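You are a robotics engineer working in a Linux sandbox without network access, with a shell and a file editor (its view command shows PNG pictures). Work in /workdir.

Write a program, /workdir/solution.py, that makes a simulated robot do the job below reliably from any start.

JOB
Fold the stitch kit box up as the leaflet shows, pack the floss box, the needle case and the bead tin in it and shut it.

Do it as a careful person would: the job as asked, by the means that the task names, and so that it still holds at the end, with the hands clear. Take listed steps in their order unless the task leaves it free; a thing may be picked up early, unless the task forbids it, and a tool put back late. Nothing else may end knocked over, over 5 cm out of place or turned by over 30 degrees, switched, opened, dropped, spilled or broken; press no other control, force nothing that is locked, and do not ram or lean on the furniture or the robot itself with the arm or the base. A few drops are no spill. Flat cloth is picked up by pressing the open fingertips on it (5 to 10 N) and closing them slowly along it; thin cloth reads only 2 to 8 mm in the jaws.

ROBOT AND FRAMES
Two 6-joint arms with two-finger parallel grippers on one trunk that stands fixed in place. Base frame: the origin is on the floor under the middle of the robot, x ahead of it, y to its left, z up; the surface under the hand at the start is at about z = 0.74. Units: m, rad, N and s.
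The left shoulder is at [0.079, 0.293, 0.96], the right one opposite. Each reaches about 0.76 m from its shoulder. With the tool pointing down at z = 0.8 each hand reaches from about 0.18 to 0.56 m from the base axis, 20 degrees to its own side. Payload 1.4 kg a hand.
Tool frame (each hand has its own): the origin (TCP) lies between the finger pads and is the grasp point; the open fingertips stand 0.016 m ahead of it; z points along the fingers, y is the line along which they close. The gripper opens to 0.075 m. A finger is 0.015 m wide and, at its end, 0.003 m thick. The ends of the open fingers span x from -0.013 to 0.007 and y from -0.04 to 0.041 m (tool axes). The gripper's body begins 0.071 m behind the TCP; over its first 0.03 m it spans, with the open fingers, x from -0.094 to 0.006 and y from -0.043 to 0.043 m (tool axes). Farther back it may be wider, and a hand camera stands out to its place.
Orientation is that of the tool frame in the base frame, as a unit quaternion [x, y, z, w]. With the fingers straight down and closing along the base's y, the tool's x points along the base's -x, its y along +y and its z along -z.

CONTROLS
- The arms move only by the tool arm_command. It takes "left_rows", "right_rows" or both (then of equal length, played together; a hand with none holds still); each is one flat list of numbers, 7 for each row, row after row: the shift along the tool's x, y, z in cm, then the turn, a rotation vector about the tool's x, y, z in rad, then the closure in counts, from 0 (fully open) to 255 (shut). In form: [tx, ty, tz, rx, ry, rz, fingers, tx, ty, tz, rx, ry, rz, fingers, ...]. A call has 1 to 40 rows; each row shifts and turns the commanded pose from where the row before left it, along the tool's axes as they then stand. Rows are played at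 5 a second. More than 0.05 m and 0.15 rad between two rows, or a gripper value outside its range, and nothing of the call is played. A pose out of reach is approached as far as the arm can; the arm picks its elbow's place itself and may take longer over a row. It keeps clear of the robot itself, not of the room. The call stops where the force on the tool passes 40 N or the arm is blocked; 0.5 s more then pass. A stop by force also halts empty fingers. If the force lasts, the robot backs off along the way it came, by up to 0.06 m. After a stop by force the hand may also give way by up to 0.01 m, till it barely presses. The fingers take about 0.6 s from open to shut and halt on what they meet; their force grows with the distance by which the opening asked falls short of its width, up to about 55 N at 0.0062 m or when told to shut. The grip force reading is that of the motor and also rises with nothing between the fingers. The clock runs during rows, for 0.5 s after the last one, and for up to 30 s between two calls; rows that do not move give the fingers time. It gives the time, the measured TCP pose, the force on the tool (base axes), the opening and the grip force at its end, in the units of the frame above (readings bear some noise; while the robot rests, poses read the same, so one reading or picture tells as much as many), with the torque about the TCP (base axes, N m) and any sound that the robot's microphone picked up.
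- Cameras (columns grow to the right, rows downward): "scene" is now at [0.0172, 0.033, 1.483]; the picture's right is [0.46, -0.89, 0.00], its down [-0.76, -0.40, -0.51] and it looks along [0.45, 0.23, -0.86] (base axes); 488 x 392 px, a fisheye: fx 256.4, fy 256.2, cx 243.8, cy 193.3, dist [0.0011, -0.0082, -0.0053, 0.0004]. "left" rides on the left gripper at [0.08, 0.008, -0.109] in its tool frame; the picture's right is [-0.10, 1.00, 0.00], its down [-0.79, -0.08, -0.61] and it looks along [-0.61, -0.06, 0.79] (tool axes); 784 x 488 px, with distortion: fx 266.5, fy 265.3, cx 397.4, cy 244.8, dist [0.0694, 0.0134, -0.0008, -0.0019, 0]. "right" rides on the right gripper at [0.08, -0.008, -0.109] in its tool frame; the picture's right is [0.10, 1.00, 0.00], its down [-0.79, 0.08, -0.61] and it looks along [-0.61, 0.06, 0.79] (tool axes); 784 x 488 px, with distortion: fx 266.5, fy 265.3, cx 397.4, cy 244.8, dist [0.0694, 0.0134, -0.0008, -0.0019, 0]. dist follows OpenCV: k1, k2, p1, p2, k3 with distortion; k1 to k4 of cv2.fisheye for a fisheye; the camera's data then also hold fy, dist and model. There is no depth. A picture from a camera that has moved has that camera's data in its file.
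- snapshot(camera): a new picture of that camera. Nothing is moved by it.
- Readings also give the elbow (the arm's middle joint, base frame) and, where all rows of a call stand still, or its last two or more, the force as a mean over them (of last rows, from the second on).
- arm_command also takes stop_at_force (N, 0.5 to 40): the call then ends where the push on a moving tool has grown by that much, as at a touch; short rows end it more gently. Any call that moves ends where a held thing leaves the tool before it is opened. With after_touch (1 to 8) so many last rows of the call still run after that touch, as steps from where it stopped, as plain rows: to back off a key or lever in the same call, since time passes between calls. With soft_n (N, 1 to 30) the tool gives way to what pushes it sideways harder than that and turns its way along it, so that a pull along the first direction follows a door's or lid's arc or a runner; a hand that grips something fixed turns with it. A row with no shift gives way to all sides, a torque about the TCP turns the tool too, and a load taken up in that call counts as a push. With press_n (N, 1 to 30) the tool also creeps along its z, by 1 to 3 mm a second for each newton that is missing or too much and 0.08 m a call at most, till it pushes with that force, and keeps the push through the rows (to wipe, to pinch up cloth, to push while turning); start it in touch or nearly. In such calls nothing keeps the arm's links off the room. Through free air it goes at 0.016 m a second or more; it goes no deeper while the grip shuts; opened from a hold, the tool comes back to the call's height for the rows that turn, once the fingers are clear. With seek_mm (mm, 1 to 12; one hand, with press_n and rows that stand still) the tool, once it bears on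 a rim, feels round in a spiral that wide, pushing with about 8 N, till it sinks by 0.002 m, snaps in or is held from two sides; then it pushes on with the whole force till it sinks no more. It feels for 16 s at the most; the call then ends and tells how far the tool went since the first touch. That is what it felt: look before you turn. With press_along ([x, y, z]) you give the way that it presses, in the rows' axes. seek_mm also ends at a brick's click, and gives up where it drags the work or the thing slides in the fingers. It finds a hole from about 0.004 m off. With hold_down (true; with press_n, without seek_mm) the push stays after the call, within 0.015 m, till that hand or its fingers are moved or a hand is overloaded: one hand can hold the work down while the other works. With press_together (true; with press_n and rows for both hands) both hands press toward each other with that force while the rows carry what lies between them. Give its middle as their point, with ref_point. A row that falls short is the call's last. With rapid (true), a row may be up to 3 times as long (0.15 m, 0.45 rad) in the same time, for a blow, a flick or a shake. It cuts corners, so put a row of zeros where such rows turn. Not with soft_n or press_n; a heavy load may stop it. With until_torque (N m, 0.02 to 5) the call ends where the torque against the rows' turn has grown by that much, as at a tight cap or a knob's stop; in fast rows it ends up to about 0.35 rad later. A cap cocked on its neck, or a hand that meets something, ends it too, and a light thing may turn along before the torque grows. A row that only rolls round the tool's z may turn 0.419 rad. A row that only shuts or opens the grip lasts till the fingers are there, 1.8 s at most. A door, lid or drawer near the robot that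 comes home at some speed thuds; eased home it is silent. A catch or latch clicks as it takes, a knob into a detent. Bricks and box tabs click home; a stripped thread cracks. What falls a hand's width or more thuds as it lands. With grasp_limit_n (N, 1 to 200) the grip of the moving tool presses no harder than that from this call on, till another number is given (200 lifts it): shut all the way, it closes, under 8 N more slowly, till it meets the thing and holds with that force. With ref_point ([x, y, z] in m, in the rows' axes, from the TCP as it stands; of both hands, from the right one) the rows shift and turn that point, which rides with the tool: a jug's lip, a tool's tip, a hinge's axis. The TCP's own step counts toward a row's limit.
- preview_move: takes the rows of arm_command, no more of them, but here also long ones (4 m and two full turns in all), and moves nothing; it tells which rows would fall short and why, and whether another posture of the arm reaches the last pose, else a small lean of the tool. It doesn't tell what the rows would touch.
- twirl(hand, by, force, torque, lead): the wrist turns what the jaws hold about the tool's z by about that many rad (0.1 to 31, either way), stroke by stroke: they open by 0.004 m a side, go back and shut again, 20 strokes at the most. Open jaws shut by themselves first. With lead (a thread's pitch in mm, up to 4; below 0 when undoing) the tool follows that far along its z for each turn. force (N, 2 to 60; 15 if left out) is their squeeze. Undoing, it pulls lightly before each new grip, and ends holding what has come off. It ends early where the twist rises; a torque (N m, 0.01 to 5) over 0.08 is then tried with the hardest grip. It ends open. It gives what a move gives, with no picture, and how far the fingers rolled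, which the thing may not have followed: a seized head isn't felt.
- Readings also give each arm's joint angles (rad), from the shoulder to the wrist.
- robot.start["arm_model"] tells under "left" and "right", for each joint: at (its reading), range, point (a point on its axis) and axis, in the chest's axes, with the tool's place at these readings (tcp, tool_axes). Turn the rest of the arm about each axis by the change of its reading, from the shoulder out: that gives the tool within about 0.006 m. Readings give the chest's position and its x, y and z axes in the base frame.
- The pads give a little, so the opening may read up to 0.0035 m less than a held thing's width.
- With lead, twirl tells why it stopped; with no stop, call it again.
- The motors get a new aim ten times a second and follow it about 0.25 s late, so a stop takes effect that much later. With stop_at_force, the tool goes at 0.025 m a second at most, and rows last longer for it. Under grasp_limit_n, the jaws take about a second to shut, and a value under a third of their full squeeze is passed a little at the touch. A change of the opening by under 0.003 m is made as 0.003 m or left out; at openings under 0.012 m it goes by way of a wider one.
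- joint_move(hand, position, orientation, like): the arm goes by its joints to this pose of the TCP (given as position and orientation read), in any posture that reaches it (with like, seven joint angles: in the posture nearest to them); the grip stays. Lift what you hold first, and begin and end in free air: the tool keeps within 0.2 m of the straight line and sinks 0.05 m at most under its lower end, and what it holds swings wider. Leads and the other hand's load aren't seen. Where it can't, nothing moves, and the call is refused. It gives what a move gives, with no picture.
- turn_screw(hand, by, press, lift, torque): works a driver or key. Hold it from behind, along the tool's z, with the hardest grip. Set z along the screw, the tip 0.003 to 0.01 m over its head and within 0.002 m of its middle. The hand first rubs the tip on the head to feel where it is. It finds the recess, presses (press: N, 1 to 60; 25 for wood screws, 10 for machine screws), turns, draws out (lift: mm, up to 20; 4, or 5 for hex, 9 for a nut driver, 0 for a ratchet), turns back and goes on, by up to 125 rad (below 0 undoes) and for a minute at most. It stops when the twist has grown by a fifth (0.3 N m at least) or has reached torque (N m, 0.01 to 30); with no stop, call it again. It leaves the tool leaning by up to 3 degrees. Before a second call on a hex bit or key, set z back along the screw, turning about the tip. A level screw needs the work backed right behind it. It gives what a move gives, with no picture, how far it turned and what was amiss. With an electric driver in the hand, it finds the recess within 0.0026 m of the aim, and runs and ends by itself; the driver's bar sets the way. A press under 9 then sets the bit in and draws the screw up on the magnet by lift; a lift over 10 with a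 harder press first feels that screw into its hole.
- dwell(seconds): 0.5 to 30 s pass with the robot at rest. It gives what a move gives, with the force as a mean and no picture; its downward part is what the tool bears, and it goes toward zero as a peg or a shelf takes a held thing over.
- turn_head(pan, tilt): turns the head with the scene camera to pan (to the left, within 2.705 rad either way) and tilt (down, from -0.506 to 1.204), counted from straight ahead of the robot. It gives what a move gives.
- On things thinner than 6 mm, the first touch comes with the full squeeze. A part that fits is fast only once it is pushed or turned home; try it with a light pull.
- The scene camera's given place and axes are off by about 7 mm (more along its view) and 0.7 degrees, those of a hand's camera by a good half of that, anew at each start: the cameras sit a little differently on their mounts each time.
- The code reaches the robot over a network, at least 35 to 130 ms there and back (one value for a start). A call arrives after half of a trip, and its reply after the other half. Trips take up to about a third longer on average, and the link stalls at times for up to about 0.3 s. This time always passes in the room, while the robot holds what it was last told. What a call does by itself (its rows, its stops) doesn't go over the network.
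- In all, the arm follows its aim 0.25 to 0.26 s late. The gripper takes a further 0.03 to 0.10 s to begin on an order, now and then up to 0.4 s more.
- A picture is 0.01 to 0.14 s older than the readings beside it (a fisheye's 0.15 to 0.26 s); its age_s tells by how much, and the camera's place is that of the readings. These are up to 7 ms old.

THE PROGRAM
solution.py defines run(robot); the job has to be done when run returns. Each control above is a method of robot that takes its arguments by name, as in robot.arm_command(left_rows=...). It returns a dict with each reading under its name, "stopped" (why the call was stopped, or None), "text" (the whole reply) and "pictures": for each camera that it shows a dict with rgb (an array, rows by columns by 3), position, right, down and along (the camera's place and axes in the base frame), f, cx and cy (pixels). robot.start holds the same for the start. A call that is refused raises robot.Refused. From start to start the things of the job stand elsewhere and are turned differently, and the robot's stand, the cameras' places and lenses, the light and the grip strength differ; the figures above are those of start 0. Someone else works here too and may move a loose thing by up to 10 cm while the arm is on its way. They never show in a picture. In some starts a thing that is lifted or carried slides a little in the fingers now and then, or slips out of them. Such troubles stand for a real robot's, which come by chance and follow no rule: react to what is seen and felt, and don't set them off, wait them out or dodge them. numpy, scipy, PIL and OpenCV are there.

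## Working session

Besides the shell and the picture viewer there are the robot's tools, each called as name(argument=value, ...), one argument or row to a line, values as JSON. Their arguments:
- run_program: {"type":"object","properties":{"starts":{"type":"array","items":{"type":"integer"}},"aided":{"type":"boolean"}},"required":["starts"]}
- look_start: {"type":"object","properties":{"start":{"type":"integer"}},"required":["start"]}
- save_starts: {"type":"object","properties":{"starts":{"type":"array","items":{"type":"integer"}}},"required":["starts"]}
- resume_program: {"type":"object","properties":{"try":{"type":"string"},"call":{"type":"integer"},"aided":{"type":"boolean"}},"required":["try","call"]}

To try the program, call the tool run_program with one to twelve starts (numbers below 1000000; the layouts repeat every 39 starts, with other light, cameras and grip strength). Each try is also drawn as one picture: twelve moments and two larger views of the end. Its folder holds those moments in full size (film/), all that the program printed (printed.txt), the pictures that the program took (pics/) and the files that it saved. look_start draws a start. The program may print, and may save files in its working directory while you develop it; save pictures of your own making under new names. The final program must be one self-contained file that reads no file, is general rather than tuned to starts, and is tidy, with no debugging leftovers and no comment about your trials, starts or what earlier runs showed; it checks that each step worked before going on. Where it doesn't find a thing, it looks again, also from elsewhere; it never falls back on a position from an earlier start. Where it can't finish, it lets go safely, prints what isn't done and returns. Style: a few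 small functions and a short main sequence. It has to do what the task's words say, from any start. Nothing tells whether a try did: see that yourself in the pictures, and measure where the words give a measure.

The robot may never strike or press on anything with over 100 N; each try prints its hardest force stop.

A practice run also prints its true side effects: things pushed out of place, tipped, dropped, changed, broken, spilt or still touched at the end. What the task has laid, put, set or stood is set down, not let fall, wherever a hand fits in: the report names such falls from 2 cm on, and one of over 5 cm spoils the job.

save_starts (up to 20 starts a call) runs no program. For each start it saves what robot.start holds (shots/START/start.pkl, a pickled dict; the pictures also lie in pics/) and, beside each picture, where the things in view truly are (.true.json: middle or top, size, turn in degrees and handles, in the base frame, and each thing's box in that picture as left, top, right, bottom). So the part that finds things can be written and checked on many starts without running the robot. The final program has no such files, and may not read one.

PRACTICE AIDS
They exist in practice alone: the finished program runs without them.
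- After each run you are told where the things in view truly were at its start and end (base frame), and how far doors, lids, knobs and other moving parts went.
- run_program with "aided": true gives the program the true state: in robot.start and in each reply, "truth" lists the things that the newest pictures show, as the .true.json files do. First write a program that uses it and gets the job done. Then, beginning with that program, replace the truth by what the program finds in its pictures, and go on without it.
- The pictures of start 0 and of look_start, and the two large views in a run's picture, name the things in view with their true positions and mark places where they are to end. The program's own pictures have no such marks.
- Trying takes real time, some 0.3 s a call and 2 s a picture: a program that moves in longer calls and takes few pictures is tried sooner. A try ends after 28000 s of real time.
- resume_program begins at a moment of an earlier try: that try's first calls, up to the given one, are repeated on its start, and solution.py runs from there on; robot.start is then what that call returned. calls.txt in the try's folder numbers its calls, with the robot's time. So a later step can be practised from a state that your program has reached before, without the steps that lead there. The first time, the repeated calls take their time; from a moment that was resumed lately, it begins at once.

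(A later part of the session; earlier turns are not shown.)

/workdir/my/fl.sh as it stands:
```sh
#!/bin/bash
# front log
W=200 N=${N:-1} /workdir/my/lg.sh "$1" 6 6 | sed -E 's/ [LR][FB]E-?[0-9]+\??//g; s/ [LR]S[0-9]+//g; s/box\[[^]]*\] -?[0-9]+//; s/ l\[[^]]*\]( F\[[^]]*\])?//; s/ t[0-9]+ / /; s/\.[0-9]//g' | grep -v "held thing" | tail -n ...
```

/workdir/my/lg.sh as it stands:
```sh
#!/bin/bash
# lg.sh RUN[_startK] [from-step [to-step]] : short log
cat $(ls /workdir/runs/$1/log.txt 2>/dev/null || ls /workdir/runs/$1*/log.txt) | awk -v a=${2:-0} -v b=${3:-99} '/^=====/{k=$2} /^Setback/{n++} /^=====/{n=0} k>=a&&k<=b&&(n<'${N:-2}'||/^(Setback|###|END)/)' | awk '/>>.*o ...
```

```bash
cd /workdir; N=2 my/fl.sh 066_start24 48 | tail -n +21; for s in 3 7 2; do echo == $s; N=1 my/fl.sh 066_start$s 14; done
```

```text
226 roll r[-1 -67 45] F[0 1 1] w58 |  FW64 WT73 IW14
229 roll r[-3 -55 33] F[4 6 -7] w41 |  FW80 WT78 IW39
231 roll r[-2 -56 2] F[0 1 -9] w33 |  FW87 WT87 IW61
232 gap24 r[-4 -59 4] F[4 3 0] w25 |  FW88 WT94 IW65
234 gap14 r[-4 -64 4] F[3 2 2] w14 |  FW89 WT70 IW103
235 hook r[1 -81 14 ] F[-1 -16 4] w28 |  FW89 WT69 IW106
236 hook r[2 -81 3] F[2 -9 -13] w27 |  FW89 WT69 IW108
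237 hook r[1 -78 4] F[2 -2 -5] w27 |  FW89 WT69 IW108
 note locked 979172 sprung 9084325 clicks 0
246 look n102 [388 62 -0] r[2 7 2 -1 -3 -3] |  FW89 WT69 IW108
247 seated r[0 -60 51] F[0 2 -24] w30 |  FW89 WT70 IW107
Setback (fold the front over the ears): the tabs have not clicked home
252 look n436 [387 62 -1] share 05 |  FW89 WT70 IW107?
256 look n880 [387 62 -1] FW90 WT30 r[1 2 2 -4 -2 -3] |  FW89 WT70 IW107?
 note locked 3268043 sprung 3089204 clicks 0
261 look n134 [387 59 -0] r[1 4 3 -1 -3 -3] |  FW89 WT70 IW107
262 seated r[-1 -63 52] F[-1 -2 -24] w30 |  FW89 WT70 IW107
Setback (fold the front over the ears): the tabs have not clicked home
Setback (fold the front over the ears): the tabs have not clicked home
Setback (fold the front over the ears): the tabs have not clicked home
##### 6 call 293 False  FW89 WT70 IW106
END  FW89 WT70 IW106? f[423 -277 10]-1 n[339 -370 8]-18 b[512 -370 9]-73
== 3
166 look n151 [392 61 0 ] r[0 -7 -2 -3 0 1] | 
167 in r[-5 -135 2 ] F[-1 10 -5] w60 | 
169 up 102 r[-2 -78 55] F[-5 1 -1] w60 |  FW4 WT82 IW17
173 look n422 [391 62 -0] FW4 WT36 |  WT43 IW4
175 in r[-1 -84 2] F[3 13 -5] w60 |  WT76 IW8
178 up 106 r[-1 -36 58] F[4 9 -5] w60 |  FW90 WT40 IW5
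182 look n335 [391 73 -0 ] FW34 WT33 |  FW34 WT32 IW3
184 under r[0 -165 4] F[3 24 -12] w4 |  WT2
185 over 3 2 r[-0 -165 5] F[-2 21 -6] w4 |  WT2
186 over 4 6 r[0 -165 6] F[6 22 -4] w4 |  WT1
187 over 46 9 r[-0 -143 42] F[6 17 -8] w5 |  WT43 IW10
189 over 106 7 r[-8 -123 67 ] F[0 1 1] |  FW31 WT40 IW6
194 look n231 [400 75 2] FW91 WT60 |  FW23 WT36 IW5
195 roll r[-3 -141 46 ] F[2 1 -2] w57 |  FW31 WT42 IW6
== 7
208 look n168 [399 64 -0] r[1 -6 -2 -3 1 0] | 
209 in r[-2 -136 3] F[-3 8 -5] w61 | 
211 up 54 r[-1 -120 41] F[0 11 -5] w61 |  WT27 IW20
215 look n446 [399 63 -1] FW5 WT3 |  WT8 IW4
218 look n146 [399 65 -0] r[1 -6 -2 -3 1 0] |  WT8 IW4
219 in r[-3 -134 4] F[7 14 -6] w61 |  WT8 IW4
221 up 108 r[-2 -72 53 ] F[4 5 -1] w60 |  FW9 WT91 IW18
225 look n387 [399 64 -1 ] FW3 WT47 m03 |  WT44 IW7
227 in r[-1 -86 4] F[0 10 -6] w60 |  FW1 WT71 IW11
230 up 104 r[-0 -37 51] F[6 11 -2] w60 |  FW90 WT44 IW7
234 look n304 [398 71 -0] FW0 WT-0 m08 |  FW33 WT34 IW5
Setback (fold the front over the ears): the box is not seen where it was
##### 6 call 267 True  FW89 WT84 IW94
== 2
184 look n161 [407 56 3 ] r[1 -7 0 0 5 -2] | 
185 in r[-3 -133 3] F[1 11 -5] w61 |  FW1
187 up 109 r[0 -71 52] F[3 6 0] w61 |  FW10 WT90 IW11
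191 look n371 [409 56 2 ] FW13 WT17 |  WT44 IW1
193 in r[-1 -81 4] F[-2 9 -5] w58 |  FW3 WT75 IW4
195 up 102 r[1 -31 46 ] F[4 8 0] w61 |  FW90 WT44 IW2
199 look n348 [409 56 2 ] FW50 WT1 |  FW34 WT34
200 roll r[-3 -72 48 ] F[6 3 -3] w58 |  FW79 WT51 IW2
201 roll r[-1 -47 34] F[1 2 -4] w43 |  FW90 WT95 IW10
202 roll r[-3 -51 2] F[5 2 -6] w32 |  FW90 WT97 IW53
203 gap24 r[-2 -55 5] F[3 1 2] w25 |  FW88 WT95 IW64
205 gap14 r[-2 -61 6] F[-1 -1 0] w13 |  FW89 WT69 IW105
206 hook r[-2 -80 13 ] F[1 -13 3] w30 |  FW89 WT70 IW109
207 hook r[-3 -78 2] F[1 -11 -12] w29 |  FW89 WT78 IW102
```

```bash
cd /workdir; wc -l src/*.py; cat src/f_fold.py
```

```text
  134 src/a_geom.py
  291 src/b_vis.py
  226 src/c_arm.py
  223 src/d_job.py
   89 src/dbg.py
  173 src/e_items.py
  304 src/f_fold.py
   45 src/g_main.py
   31 src/harness.py
 1516 total


# ---------------------------------------------------------------- folding
class Job(Packer):
    """The folds, in the leaflet's order. Creases spring back, so each is bent well past square."""

    def lift_edge(self, hand, holder, held, name, length, overhang=0):
        """Raise a flat panel: push a finger pad against its edge and carry that up by friction."""
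        gap = 60

        def finger(point):
            T = pose(point, leaning(-out, 4), out * np.sign(out[1]))
            return frame(p=-T[:3, 1] * np.sign(out[1]) * gap / 2) @ T

        def carrying(a, inward, up):
            return finger(hinge + length * polar(out, a)), gap, up * Z - inward * out

        hinge, out = self.hinge(name)
        self.travel({hand: finger(hinge + (length + overhang + 14) * out + 30 * Z)}, gap)
        if not overhang:
            self.look(hand)
        hinge, out = self.hinge(name)
        edge = hinge + length * out - CARD / 2 * Z
        self.go({hand: [(finger(edge + (overhang + 11) * out + 8 * Z), gap), (finger(edge + (overhang + 10) * out), gap, -5 * Z),
                        (finger(edge + 10 * out), gap, -5 * Z), carrying(-2, 10, -5)],
                 holder: [(held, 0, -18 * Z)] * 3 + [(held, 0, -18 * Z + 6 * out)]}, speed=9)
        show(self, 'in', hand, holder)
        self.go({hand: [carrying(5, 10.2, 1.6), carrying(13, 11.2, 4), carrying(25, 11.8, 2)]}, speed=3)
        for up in (-2, 0, 2, 4):
            self.go({hand: [carrying(46, 11.5, up)]}, speed=3)
            angle = bearing(hand.tip() + gap / 2 * out - hinge, out)
            show(self, f'up {angle:.0f}', hand, holder)
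            if angle > 44:
                break
        self.go({hand: [(finger(hinge + (length + 12) * polar(out, angle)), gap), (finger(edge + (overhang + 20) * out + 55 * Z), gap)],
                 holder: [(held, 0, -18 * Z)]}, speed=15)

    def fold_over(self, hand, name, angle, overhang=0):
        """Go under a raised wall with the shut fingers and push it over, harder while they lag."""
        hinge, out = self.hinge(name)

        def finger(point):
            return pose(point, leaning(-out, 42), out * np.sign(out[1]))

        self.go({hand: [(finger(hinge + (70 + overhang) * out + 25 * Z), 0)]})
        self.go({hand: [(finger(hinge + (65 + overhang) * out + 2 * Z), 0), (finger(hinge + 37 * out + 5 * Z), 0, -2 * out)]}, speed=8)
        show(self, 'under', hand)
        reached, force = 0, 2
        for _ in range(18):
            aim = min(reached + 28, angle + 10)
            self.go({hand: [(finger(hinge + 34 * polar(out, aim)), 0, force * polar(out, (reached + aim) / 2 + 90))]}, speed=6)
            reached = bearing(hand.tip() - hinge, out)
            show(self, f'over {reached:.0f} {force:.0f}', hand)
            force = np.clip(force + (aim - reached) / 7, 0, 22)
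            if reached > angle:
                break
        self.rig.dwell(angle / 25)
        self.go({hand: [(finger(hinge + 35 * polar(out, 0.67 * angle)), 0), (finger(hinge + (45 + overhang) * out + 0.47 * angle * Z), 0)]}, speed=20)

    def fold_side(self, s):
        name, (hand, holder) = ('side', s), self.rig.hands[::s]
        self.bring((np.clip(self.near_edge + 120, 378, 450), 0, 90))
        self.in_work = {name: range(0, 110, 6)}
        self.travel({hand: pose(self.at(s * 160, 0, 80), leaning(-Y * hand.side, 12))}, 0)
        held = self.hold(holder, -s * 22, 0)
        if self.box.folds[name] < 12:
            self.lift_edge(hand, holder, held, name, 47.9)
        else:
            self.look(hand, loose={name: 5})
        self.fold_over(hand, name, 150)
        self.let_go(holder, held)
        self.box.folds.update({name: 90, ('front ear', s): -30, ('back ear', s): -30})
        self.look(None, holder, hand, unknown=self.in_work)
        check(self.box.folds[name] > 80, 'the side springs back')

    def swing_ear(self, hand, name, angle):
        """Swing an ear in round its upright crease, with the shut fingers as a peg."""
        def peg(turn, lift=0, force=0):
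            T = self.box.frames()[PANELS[name][0]]
            point, _, out = crease(name)
            root = apply(T, point + name[1] * 113 * X)
            radial, onward = (T[:3, :3] @ polar(out, a) for a in (turn, turn + 90))
            lean = np.degrees(np.arcsin(np.clip((np.linalg.norm(hand.away(root)) - 440) / 186, 0, 0.8)))
            along = leaning(hand.away(root), lean) - 0.3 * hand.side * Y
            return pose(root + 38 * radial - 10 * onward + lift * Z, along, rot(Z, -hand.side * 25 * (root[0] < 330)) @ Y), 0, force * onward

        self.in_work = {name: range(-42, 105, 12)}
        self.travel({hand: peg(-62, 50)[0]}, 0)
        self.look(hand)
        self.go({hand: [peg(-62, 45), peg(-62)] + [peg(a, 0, 2) for a in (-35, -10, 15, 40, 60, *range(85, angle - 10, 25), angle)]}, speed=12)
        T, _, onward = peg(angle, 0, 1)
        lag = (T[:3, 3] - hand.tip()) @ onward
        show(self, f'ear {lag:.0f}', hand)
        self.rig.dwell(3.5)
        self.go({hand: [peg(0.75 * angle, 5), peg(0.45 * angle, 15), peg(0.45 * angle, 50)]}, speed=20)
        self.box.folds[name] = 90
        self.look(None, hand, unknown=self.in_work)
        check(lag < 9 and self.box.folds[name] > 50, 'the ear stays out')

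    def fold_front_ear(self, s):
        self.bring(CROSSWISE)
        self.take(self.left, pose((s * 87, 48, 24), leaning(-Y, 30), X))
        self.box.folds['side', s] = 90
        self.swing_ear(self.right, ('front ear', s), 142)
        self.release(self.left)

    def fork(self, inward, z, lean, gap, push=(0, 0)):
        """A step that sets the right hand's outer fingertip so far inward of the front crease,
        leaning inward, and pushing inward and up with a force."""
        hinge, out = self.hinge('front')
        T = pose(hinge - inward * out + (z - hinge[2]) * Z, leaning(-out, lean), -out)
        return frame(p=T[:3, 1] * gap / 2) @ T, gap, -push[0] * out + push[1] * Z

    def raise_front(self, held):
        """Break the front's creases: bend the inner wall up, lift the wall by that bend, and push it upright."""
        folds = self.box.folds
        for _ in range(6):
            if folds['front'] > 35:
                return
            if folds['front'] > 23:
                self.fold_over(self.right, 'front', 76, 45)
            elif folds['front'] + folds['top'] > 22:
                self.lift_edge(self.right, self.left, held, 'front', 48, 45)
            else:
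                self.lift_edge(self.right, self.left, held, 'top', 51.3)
            self.look(None, self.left, unknown=self.in_work)
        raise Setback('the front stays flat')

    def roll_front(self):
        """Hold the front wall up with one finger, roll the inner wall over with the other, and squeeze."""
        for steps in ([(-115, 14, 55, 58), (-70, 14, 55, 58), (-35, 22, 55, 58, (1, 0)), (-18, 25, 55, 58, (1.5, -1))],
                      [(-9, 25, 48, 56, (2, -2)), (-6, 25, 35, 50, (2, -3)), (-5, 24, 20, 42, (2, -5))],
                      [(-4, 20, 5, 36, (1, -7)), (-3, 8, 0, 33, (0, -9))]):
            self.go({self.right: [self.fork(*step) for step in steps]}, speed=10, turn=5)
            show(self, 'roll', self.right)
        for gap in (24, 14):
            self.go({self.right: [self.fork(-1.5, 9, 0, gap)]}, speed=3, wait=5, grasp_limit_n=50)
            show(self, f'gap{gap}', self.right)

    def hook_tabs(self, held):
        """Draw the inner wall's foot to the slots with a finger pad, and push it down into them."""
        out = self.hinge('front')[1]
        for steps in ([(9, 4, 0), (24, 4, 0), (24, 10, 0), (24, 16, 0)], [(20, 16, 8), (16, 16, 14), (12, 13, 16)], [(10, 9, 14), (10, 4, 6)]):
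            self.go({self.right: [self.fork(-20, z, -5, 28, (-outward, -down)) for z, outward, down in steps],
                     self.left: [(held, 0, -22 * Z - 0.5 * outward * out) for _, outward, _ in steps]}, speed=5, wait=1)
            show(self, 'hook', self.right, self.left)
        self.go({self.right: [self.fork(-12, 12, 0, 34), self.fork(-12, 70, 0, 34)], self.left: [(held, 0, -18 * Z)]}, speed=15)

    def seat_front(self):
        """Press on the top of the double wall to push its tabs home."""
        self.travel({self.right: pose(self.at(0, -67, 77), leaning(Y, 3), -X)}, 30)
        self.look(self.right)
        top = pose(self.at(0, -67, 52), leaning(Y, 3), -X)
        self.go({self.right: [(raised(top, 12), 30), (top, 30), (top, 30, -22 * Z)]}, speed=8, wait=3)
        show(self, 'seated', self.right)
        self.go({self.right: [(top, 30), (raised(top, 40), 30)]})

    def fold_front(self):
        self.bring(CROSSWISE)
        self.in_work = {'front': range(0, 91, 10), 'top': range(0, 91, 15)}
        if self.box.folds['front'] < 80:
            self.travel({self.right: pose(self.at(0, -170, 100), leaning(Y, 12))}, 20)
            held = self.hold(self.left, 0, 28)
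            self.raise_front(held)
            self.roll_front()
            self.hook_tabs(held)
            self.let_go(self.left, held)
            self.park(self.left)
        views = [self.rig.view(), self.rig.view(self.right)]
        locked, sprung = dict(front=90, top=88, inner=92), dict(front=50, top=55, inner=35)
        self.box.folds.update(max(locked, sprung, key=lambda folds: self.box.agreement(views, folds)))
        note('locked', self.box.agreement(views, locked), 'sprung', self.box.agreement(views, sprung), 'clicks', self.rig.clicks)
        check(self.box.folds['front'] == 90, 'the front springs open')
        self.box.folds.update({(name, s): 90 for name in ('side', 'front ear') for s in (-1, 1)})
        self.seat_front()
        check(self.rig.clicks, 'the tabs have not clicked home')

    def fold_back_ear(self, s):
        if apart(self.box.place, CROSSWISE) > 25:
            self.shift(CROSSWISE)
            self.set_free()
        held = self.hold(self.right, 0, -15, 25)
        self.swing_ear(self.left, ('back ear', s), 145 if s > 0 else 168)  # the fingers are broader on their far side
        self.let_go(self.right, held)

    def fold_back(self):
        """With the box tipped forward, grip lid and flap as one and draw them round the back crease."""
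        def grip(back, gap, off=0, tilt=0, pull=0):
            frames = self.box.frames({'back': back, 'base': tilt})
            return frames['lid'] @ pose((0, 235 + off, CARD / 2), -Y, -Z), gap, pull * (frames['lid'][:3, 1] + frames['back'][:3, 2] / 2)

        hand, folds = self.left, self.box.folds
        if folds['lid'] > 15 and folds['back'] < 20:  # the lid has bent instead, as an ear is in the back's way
            for s in (1, -1):
                self.fold_back_ear(s)
        self.in_work = {'back': range(0, 70, 8), 'lid': range(0, 70, 10)}
        self.travel({hand: pose((380, 270, 260), leaning(-Y, 30))}, 60)
        self.shift((420, -20, 20), max(0, 40 - folds['back'] / 2 - folds['lid'] / 2))
        self.go({hand: [grip(folds['back'], 60, 85, folds['base'])]})
        self.look(None, hand, loose={'base': 4, 'back': 2})
        back, tilt = folds['back'], folds['base']
        self.go({hand: [grip(back, 60, 65, tilt), grip(back, 60, 0, tilt), grip(back, 0, 0, tilt)]}, speed=15, wait=5, grasp_limit_n=30)
        show(self, 'grip', hand, self.right)
        check(0.8 < hand.width < 6, 'the lid is not in the fingers')
        tilts = np.linspace(tilt, 0, 5)[1:]
        self.go({hand: [grip(back + tilt - t, 0, 0, t, 2) for t in tilts],
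                 self.right: [(self.box.frames({'base': t})['base'] @ self.grip, 0, -4 * Z) for t in tilts]}, speed=12, turn=4)
        folds['base'] = 0
        self.go({hand: [grip(a, 0, 0, 0, 3) for a in np.linspace(back + tilt, 90 - folds['lid'] * 0.7, 6)[1:]]}, speed=15, turn=5)
        show(self, 'up', hand, self.right, snap=True)
        self.rig.dwell(8)
        last = 52 - folds['lid'] / 2
        self.go({hand: [grip(last + 14, 0), grip(last, 0)] + [grip(last, 50, off) for off in (0, 0, 0, 85)]}, speed=20)
        folds['back'] = last - 14
        self.look(None, hand, unknown={'back': range(0, 70, 6)})
        self.look(None, hand, self.right, loose={'back': 20, 'lid': 20})
        check(folds['back'] > 20, 'the back springs flat')

    def fold_wing(self, s):
        """Grip a wing from the lid's end and twist it in round its crease."""
        hand, name = self.left, ('wing', s)

        def grip(turn, gap, off=0):
            return self.box.frames({name: turn})[name] @ pose((s * 111, 212 + off, CARD / 2), rot(Z, -s * 12) @ -Y, -s * Z), gap

        self.in_work = {'back': range(8, 60, 8), name: range(0, 130, 12)}
        self.go({hand: [(raised(hand.true(), max(0, 240 - hand.tip()[2])), 50)]})
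        self.shift((442, -20, 29), max(0, (42 if s > 0 else 60) - self.box.folds['back'] - self.box.folds['lid']))
        start = self.box.folds[name]
        self.go({hand: [grip(start, 60, 75)]})
        self.look(None, hand, loose={'base': 3, 'back': 6, 'lid': 2})
        self.go({hand: [grip(start, 60, 40), grip(start, 60), grip(start, 0)]}, speed=15, wait=5, grasp_limit_n=30)
        show(self, 'grip', hand, self.right)
        check(0.8 < hand.width < 6, 'the wing is not in the fingers')
        self.go({hand: [grip(a, 0) for a in np.linspace(start, 160, 12)[1:]]}, speed=10, turn=6)
        show(self, 'twisted', hand, self.right, snap=True)
        self.rig.dwell(9)
        self.go({hand: [grip(a, 0) for a in (140, 120, 100, 90)] + [grip(90, 25)] * 3 + [grip(90, 25, 75)]}, speed=20)
        self.box.folds[name] = 90
        self.look(None, hand, loose={'back': 6, 'lid': 2}, unknown={name: range(0, 130, 6)})
        check(self.box.folds[name] > 82, 'the wing springs back')

    def fold_flap(self):
        """Grip the flap and turn it in round its crease while the lid goes down."""
        def grip(back, turn, gap, off=0):
            return self.box.frames({'back': back, 'flap': turn})['flap'] @ pose((-30, 265 + off, CARD / 2), -Y, -Z), gap

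        hand, start = self.left, self.box.folds['flap']
        self.in_work = {'back': range(8, 60, 8), 'flap': range(0, 110, 12)}
        self.travel({hand: pose((380, 250, 260), leaning(-Y, 30))}, 50)
        self.shift((385, 45, 0))
        self.go({hand: [grip(self.box.folds['back'], start, 50, 55)]})
        self.look(None, hand, loose={'back': 6, 'lid': 2})
        back = self.box.folds['back']
        self.go({hand: [grip(back, start, 50, 40), grip(back, start, 50), grip(back, start, 0)]}, speed=15, wait=5, grasp_limit_n=30)
        show(self, 'grip', hand, self.right)
        check(0.8 < hand.width < 6, 'the flap is not in the fingers')
        self.go({hand: [grip(*folds, 0) for folds in np.linspace((back, start), (15, 128), 11)[1:]]}, speed=10, turn=6)
        show(self, 'twisted', hand, self.right, snap=True)
        self.rig.dwell(9)
        self.go({hand: [grip(*folds, 0) for folds in ((22, 108), (30, 92), (38, 78))] + [grip(38, 78, 40)] * 3 + [grip(38, 78, 40, 60)]}, speed=20)
        self.box.folds.update(back=26, flap=74)
        self.look(None, hand, loose={'back': 8, 'lid': 2}, unknown={'flap': range(0, 110, 6)})
        check(self.box.folds['flap'] > 60, 'the flap springs back')
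        self.stand_aside(hand)

    def on_lid(self, back, lid, reach, press=0, forward=0):
        """A step that sets the shut fingertips on the outside of the lid, so far from its crease."""
        T = self.box.frames({'back': back, 'lid': lid})['lid']
        out = self.hinge('back')[1]
        return pose(apply(T, (0, 119.6 + reach, -1)), leaning(-out, np.interp(lid, (20, 70), (57, 25))), out), 0, press * T[:3, 2] - forward * out

    def shut_lid(self):
        """Push the back wall up and the lid over, while a finger on the front wall steers the flap in."""
        hand, guide = self.rig.hands
        if apart(self.box.place, PACKING) > 25:
            self.shift(PACKING)
            self.set_free()
        self.take(guide, pose((0, -68, 35)))
        held, out = flat_frame(*self.box.place) @ pose((0, -68, 35)), self.hinge('back')[1]
        self.go({hand: [(pose((380, 330, 200), leaning(-Y, 30)), 0), self.on_lid(25, 0, 190)]}, speed=40)
        self.look(None, guide, loose={'back': 10})
        self.go({hand: [self.on_lid(back, 0, reach) for back, reach in ((4, 165), (5, 117), (25, 112), (40, 102), (55, 85))]}, speed=20)
        show(self, '55', hand, guide, snap=True)
        self.go({hand: [self.on_lid(70, 0, 82), self.on_lid(90, 0, 82, 1), self.on_lid(90, 12, 82, 2), self.on_lid(90, 24, 80, 2.5)], guide: [(held, 0, -4 * Z + out)]}, speed=12)
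        show(self, 'lid24', hand, guide, snap=True)
        self.go({guide: [self.fork(-1.5, 35, 0, 23, (2, -1))] * 2 + [self.fork(-1.5, 36, 42, 23, (2, -1))]}, speed=8, turn=5)
        show(self, 'horn', hand, guide, snap=True)
        for lid, press, lean, gap in ((40, 2.5, 42, 23), (56, 2.5, 42, 23), (56, 2.5, 17, 19), (66, 5, 17, 19), (76, 7, 17, 19), (78, 10, 17, 19), (78, 13, 17, 19)):
            if hand.tip()[2] > 65:
                self.go({hand: [self.on_lid(90, lid, 80, press, 2 * (lid > 50))], guide: [self.fork(-1.5, 37, lean, gap, (2, -1))]}, speed=6, turn=3)
                show(self, f'{lid} {lean}', hand, guide, snap=True)
        check(hand.tip()[2] < 68, 'the lid does not go down')
        self.go({guide: [self.fork(-3, 38, 17, 19), self.fork(-10, 62, 17, 19), self.fork(-30, 75, 25, 19)], hand: [self.on_lid(90, 80, 80, 6, 1)]}, speed=8)
        show(self, 'out', hand, guide, snap=True)
        for press in (3, 4.5, 6, 8, 11):
            if hand.tip()[2] > 50:
                self.go({hand: [self.on_lid(90, 90, 80, press, 1)]}, speed=3, wait=1)
                show(self, f'press{press}', hand)
        self.go({hand: [self.on_lid(90, 90, 80), (raised(self.on_lid(90, 90, 80)[0], 70), 0)]}, speed=10)
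        self.rig.dwell(2)
        self.box.folds.update(back=90, lid=90, flap=90)
        self.look(None, guide, loose={'back': 3}, unknown={'lid': range(0, 100, 5)})
        check(self.box.folds['lid'] > 84, 'the lid springs open')
```

```bash
cd /workdir; cat src/g_main.py; cat src/dbg.py src/harness.py; cat my/r.sh my/lg.sh my/fl.sh my/sum.sh
```

```text
# ---------------------------------------------------------------- the job
def steps(job):
    floss_box, needle_case, bead_tin = job.items
    return [('look over the table', job.survey),
            ('make room', job.clear_place),
            ('fold up the left side', job.fold_side, -1),
            ('fold up the right side', job.fold_side, 1),
            ('fold in the right front ear', job.fold_front_ear, 1),
            ('fold in the left front ear', job.fold_front_ear, -1),
            ('fold the front over the ears', job.fold_front),
            ('fold in the right back ear', job.fold_back_ear, 1),
            ('fold in the left back ear', job.fold_back_ear, -1),
            ('fold up the back', job.fold_back),
            ('fold in the right wing', job.fold_wing, 1),
            ('fold in the left wing', job.fold_wing, -1),
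            ('fold in the flap', job.fold_flap),
            ('pack the floss box', job.pack, floss_box),
            ('pack the needle case', job.pack, needle_case),
            ('pack the bead tin', job.pack, bead_tin),
            ('shut the lid', job.shut_lid)]


def attempt(job, what, step, *arguments):
    """Do a step; after a setback let go, look for the box and begin the step again."""
    for again in range(4):
        try:
            if again:
                job.recover()
            step(*arguments)
            job.in_work = {}
            return True
        except (Setback, job.rig.robot.Refused) as trouble:
            print(f'Setback ({what}): {trouble}')
    return False


def run(robot):
    job = Job(robot)
    to_do = steps(job)
    while to_do and attempt(job, *to_do[0]):
        to_do.pop(0)
    attempt(job, 'take the hands clear', job.withdraw)
    print('Not done: ' + '; '.join(step[0] for step in to_do) if to_do else 'The box is folded, packed and shut.')


TRUE_NAMES = {'front': 'front wall', 'top': 'wall top', 'inner': 'inner wall', 'back': 'back wall', 'lid': 'lid', 'flap': 'lid flap'}
for _s, _n in ((-1, 'left'), (1, 'right')):
    TRUE_NAMES.update({('side', _s): _n + ' side', ('front ear', _s): _n + ' front ear', ('back ear', _s): _n + ' back ear', ('wing', _s): _n + ' lid wing'})
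SHORT = {k: ''.join(w[0] for w in v.split()).upper() for k, v in TRUE_NAMES.items()}
SHORT['base'] = 'T'; SHORT['lid'] = 'LID'; SHORT['flap'] = 'FL'
np.set_printoptions(precision=1, suppress=True, linewidth=200)


def overlay(view, box):
    im = np.clip(view.rgb[:, :, ::-1] * 210, 0, 255).astype(np.uint8).copy()
    for name, T in box.frames().items():
        pts = np.array([(*p, CARD) for p in PANELS[name][3]])
        for a, b in zip(pts, np.roll(pts, -1, 0)):
            px, q = view.project(apply(T, a + (b - a) * np.linspace(0, 1, 12)[:, None]))
            px = px[q[:, 2] > 15]
            if len(px) > 1:
                cv2.polylines(im, [(px * 16).astype(np.int32)], False, (0, 255, 0), 1, cv2.LINE_AA, 4)
    return im


class Spy:
    """Wraps the robot: keeps the truth, prints odd lines."""
    def __init__(self, robot):
        self._r = robot; self.start = robot.start; self.Refused = robot.Refused; self.truth = {}; self.n = 0; self.t = 0; self.note(robot.start)
    def note(self, r):
        for t in r.get('truth', []): self.truth[t['name']] = t
        self.seen = {t['name'] for t in r.get('truth', [])}; self.t = r.get('time_s', self.t)
    def __getattr__(self, k):
        f = getattr(self._r, k)
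        def call(**kw):
            r = f(**kw); self.n += 1; self.note(r); self.last = r
            if k == 'snapshot': self.pic = self.n
            if k not in ('snapshot', 'preview_move'):
                odd = [l for l in r['text'].split('\n') if not l.startswith(('left_', 'right_', 'time_s', 'chest', 'head', 'left joints', 'right joints', 'truth', 'stops so far'))]
                if odd: print(f'   >>{self.n}', ' | '.join(odd)[:300])
            return r
        return call
    def state(self):
        self.locked = self.truth.get('stitch kit box back wall', {'now': 0})['now'] > 5
        if 'stitch kit box' not in self.truth: return ''
        b = self.truth['stitch kit box']; o = f"box{np.array(b['centre']) * 1000 - [0, 0, 740]} {b['yaw']:.0f} t{b['tilt']:.0f}"
        for k, n in TRUE_NAMES.items():
            t = self.truth.get('stitch kit box ' + n)
            if t and abs(t['now']) > 0.9 and not (self.locked and k not in ('back', 'lid', 'flap') and k[0] != 'wing' and abs(t['now'] - 90) < 5): o += f" {SHORT[k]}{t['now']:.{int(k in ('front', 'top', 'inner'))}f}" + ('' if t['name'] in self.seen else '?')
        return o
    def things(self):
        B = np.linalg.inv(flat_frame(*self.box().place)) if 'stitch kit box' in self.truth else None; o = ''
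        for n in ('floss box', 'needle case', 'bead tin'):
            t = self.truth.get(n)
            if not t: continue
            p = np.array(t['centre']) * 1000 - [0, 0, 740]; yaw = t['yaw']; tag = ''
            if B is not None and abs(apply(B, p)[:2]).max() < 100: p = apply(B, p); yaw -= self.box().place[2]; tag = 'uv'
            o += f" {n[0]}{tag}{p.round().astype(int)}{wrap(2 * yaw) / 2:.0f}" + (f"t{t['tilt']:.0f}" if t['tilt'] > 2 else '') + ('' if n in self.seen else '?')
        return o
    def box(self):
        b = self.truth['stitch kit box']; B = Box([b['centre'][0] * 1000, b['centre'][1] * 1000, b['yaw']])
        for k, n in TRUE_NAMES.items(): B.folds[k] = self.truth.get('stitch kit box ' + n, {'now': 0})['now']
        return B


def show(job, tag, *hands, world=False, snap=False):
    spy = job.rig.robot
    if snap and SNAP: spy.snapshot(camera='scene')
    o = f'{spy.n:3d} {tag:9s} t{spy.t:.0f}'
    B = np.linalg.inv(flat_frame(*spy.box().place)) if 'stitch kit box' in spy.truth and not world else np.eye(4)
    for h in hands:
        o += f" {h.name[0]}{apply(B, h.tip())} F{(B[:3, :3] @ -h.force).round().astype(int)}" + (f" w{h.width:.0f}" if h.width > 1 else '')
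    print(o, '|', spy.things() if world or tag == 'down' else spy.state())


def note(*a):
    print('    note', *a)


def show_items(job, tag, view):
    spy = job.rig.robot
    print(f'{spy.n:3d} {tag}', *[f'{i.name[0]}{i.place}' for i in job.items if tag == 'found'], '|', spy.things())


def seen(job, cameras, views, support, loose, extra=''):
    spy = job.rig.robot; o = f'{spy.n:3d} look n{support} {job.box.place} {extra}'
    for k in loose or {}: o += f' {SHORT[k]}{job.box.folds[k]:.0f}'
    for i, (h, v) in enumerate(zip(cameras, views)):
        if h or job.rig.head_error is None: o += f" {h.name[0] if h else 'h'}{v.error.round().astype(int)} m{job.box.missing(v):.2f}"
        im = overlay(v, job.box)
        cv2.imwrite(f'fit{spy.n - len(views) + 1 + i:03d}.jpg', cv2.rotate(im, cv2.ROTATE_180) if h else im[170:620, 128:848])
    print(o, '|', spy.state())


def run(robot):
    import pickle, sys, traceback, os
    out = sys.stdout; sys.stdout = open('log.txt', 'w', buffering=1); first = 0
    if RESUME:
        d = pickle.load(open(RESUME, 'rb')); first = d['step'] + 1 if FIRST is None else FIRST
        j = Job.__new__(Job); j.__dict__.update(d['job']); j.rig = Rig.__new__(Rig); j.rig.swaying = True; j.rig.__dict__.update(d['rig'])
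        j.rig.robot = Spy(robot); j.rig.robot.n = d['n']; j.rig.robot.truth = {**d['truth'], **j.rig.robot.truth}
        hs = []
        for hd in d['hands']:
            h = Hand.__new__(Hand); h.adrift = False; h.__dict__.update(hd); hs.append(h)
        j.left, j.right = j.rig.left, j.rig.right = j.rig.hands = hs
        j.box = Box((0, 0, 0)); j.box.__dict__.update(d['box'])
        j.items = make_items()
        for i in j.items: i.place = d['items'][i.name]
    else:
        j = Job(Spy(robot))
    try:
        for k, st in list(enumerate(steps(j)))[first:LAST + 1]:
            print('=====', k, st[0]); ok = attempt(j, *st); spy = j.rig.robot
            d = dict(job={k: v for k, v in j.__dict__.items() if k not in ('rig', 'left', 'right', 'box', 'items')}, rig={k: v for k, v in j.rig.__dict__.items() if k not in ('robot', 'left', 'right', 'hands')},
                     hands=[h.__dict__ for h in j.rig.hands], box=j.box.__dict__, n=spy.n, truth=spy.truth, step=k, items={i.name: i.place for i in j.items})
            pickle.dump(d, open(f's{k}.pkl', 'wb'))
            print('#####', k, 'call', spy.n, f't{spy.t:.0f}', ok, spy.state())
            if not ok: break
        if not ok or k == 16:
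            attempt(j, 'clear', j.withdraw); spy.snapshot(camera='scene'); print('END', spy.state(), spy.things())
    except Exception:
        traceback.print_exc(file=sys.stdout); print('CRASH', file=out)
    sys.stdout = out
#!/bin/bash
# r.sh RUN_startK/sN|None LAST [SNAP [FIRST [EXP]]]
cd /workdir; R=None; [ "$1" != None ] && R="'/workdir/$(ls runs/$1.pkl)'"
(cat src/[a-g]_*.py src/dbg.py; echo "RESUME=$R; LAST=${2:-16}; SNAP=${3:-1}; FIRST=${4:-None}"; cat src/harness.py $5) > solution.py; python3 -m pyflakes solution.py 2>/dev/null; python3 -c "import ast;ast.parse(open('solution.py').read())"
#!/bin/bash
# lg.sh RUN[_startK] [from-step [to-step]] : short log
cat $(ls /workdir/runs/$1/log.txt 2>/dev/null || ls /workdir/runs/$1*/log.txt) | awk -v a=${2:-0} -v b=${3:-99} '/^=====/{k=$2} /^Setback/{n++} /^=====/{n=0} k>=a&&k<=b&&(n<'${N:-2}'||/^(Setback|###|END)/)' | awk '/>>.*out of reach/{c++; if(c>1)next} !/>>/{c=0} {print}' | sed -E 's/ (LS|RS|LFE|RFE|LBE|RBE)(8[4-9]|9[0-3])\??//g; s/ [LR][FB]E-[1234][0-9]\??//g; s/ +/ /g; s/\[ /[/g; s/\. / /g; s/\.\]/]/g; s/ m0.0[0-3]//g; s/ t0//; s/ out of reach, approached as far as the arm can: row [0-9]*//; s/; the commanded pose is now the measured one//; s/ \(1 is at the shoulder\)//; s/ FL-1\??//' | cut -c1-${W:-170}
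#!/bin/bash
# front log
W=200 N=${N:-1} /workdir/my/lg.sh "$1" 6 6 | sed -E 's/ [LR][FB]E-?[0-9]+\??//g; s/ [LR]S[0-9]+//g; s/box\[[^]]*\] -?[0-9]+//; s/ l\[[^]]*\]( F\[[^]]*\])?//; s/ t[0-9]+ / /; s/\.[0-9]//g' | grep -v "held thing" | tail -n +3 | head -${2:-24}
#!/bin/bash
# sum.sh RUN : setbacks and end state of each start
for d in /workdir/runs/$1*; do echo "-- $(basename $d) $(grep '^#####' $d/log.txt | tail -1 | cut -d' ' -f2-6)"; grep -E "^Setback|Traceback|Error|^END" $d/log.txt | sed -E 's/ +/ /g; s/^Setback //' | uniq -c | cut -c6-230; done
```

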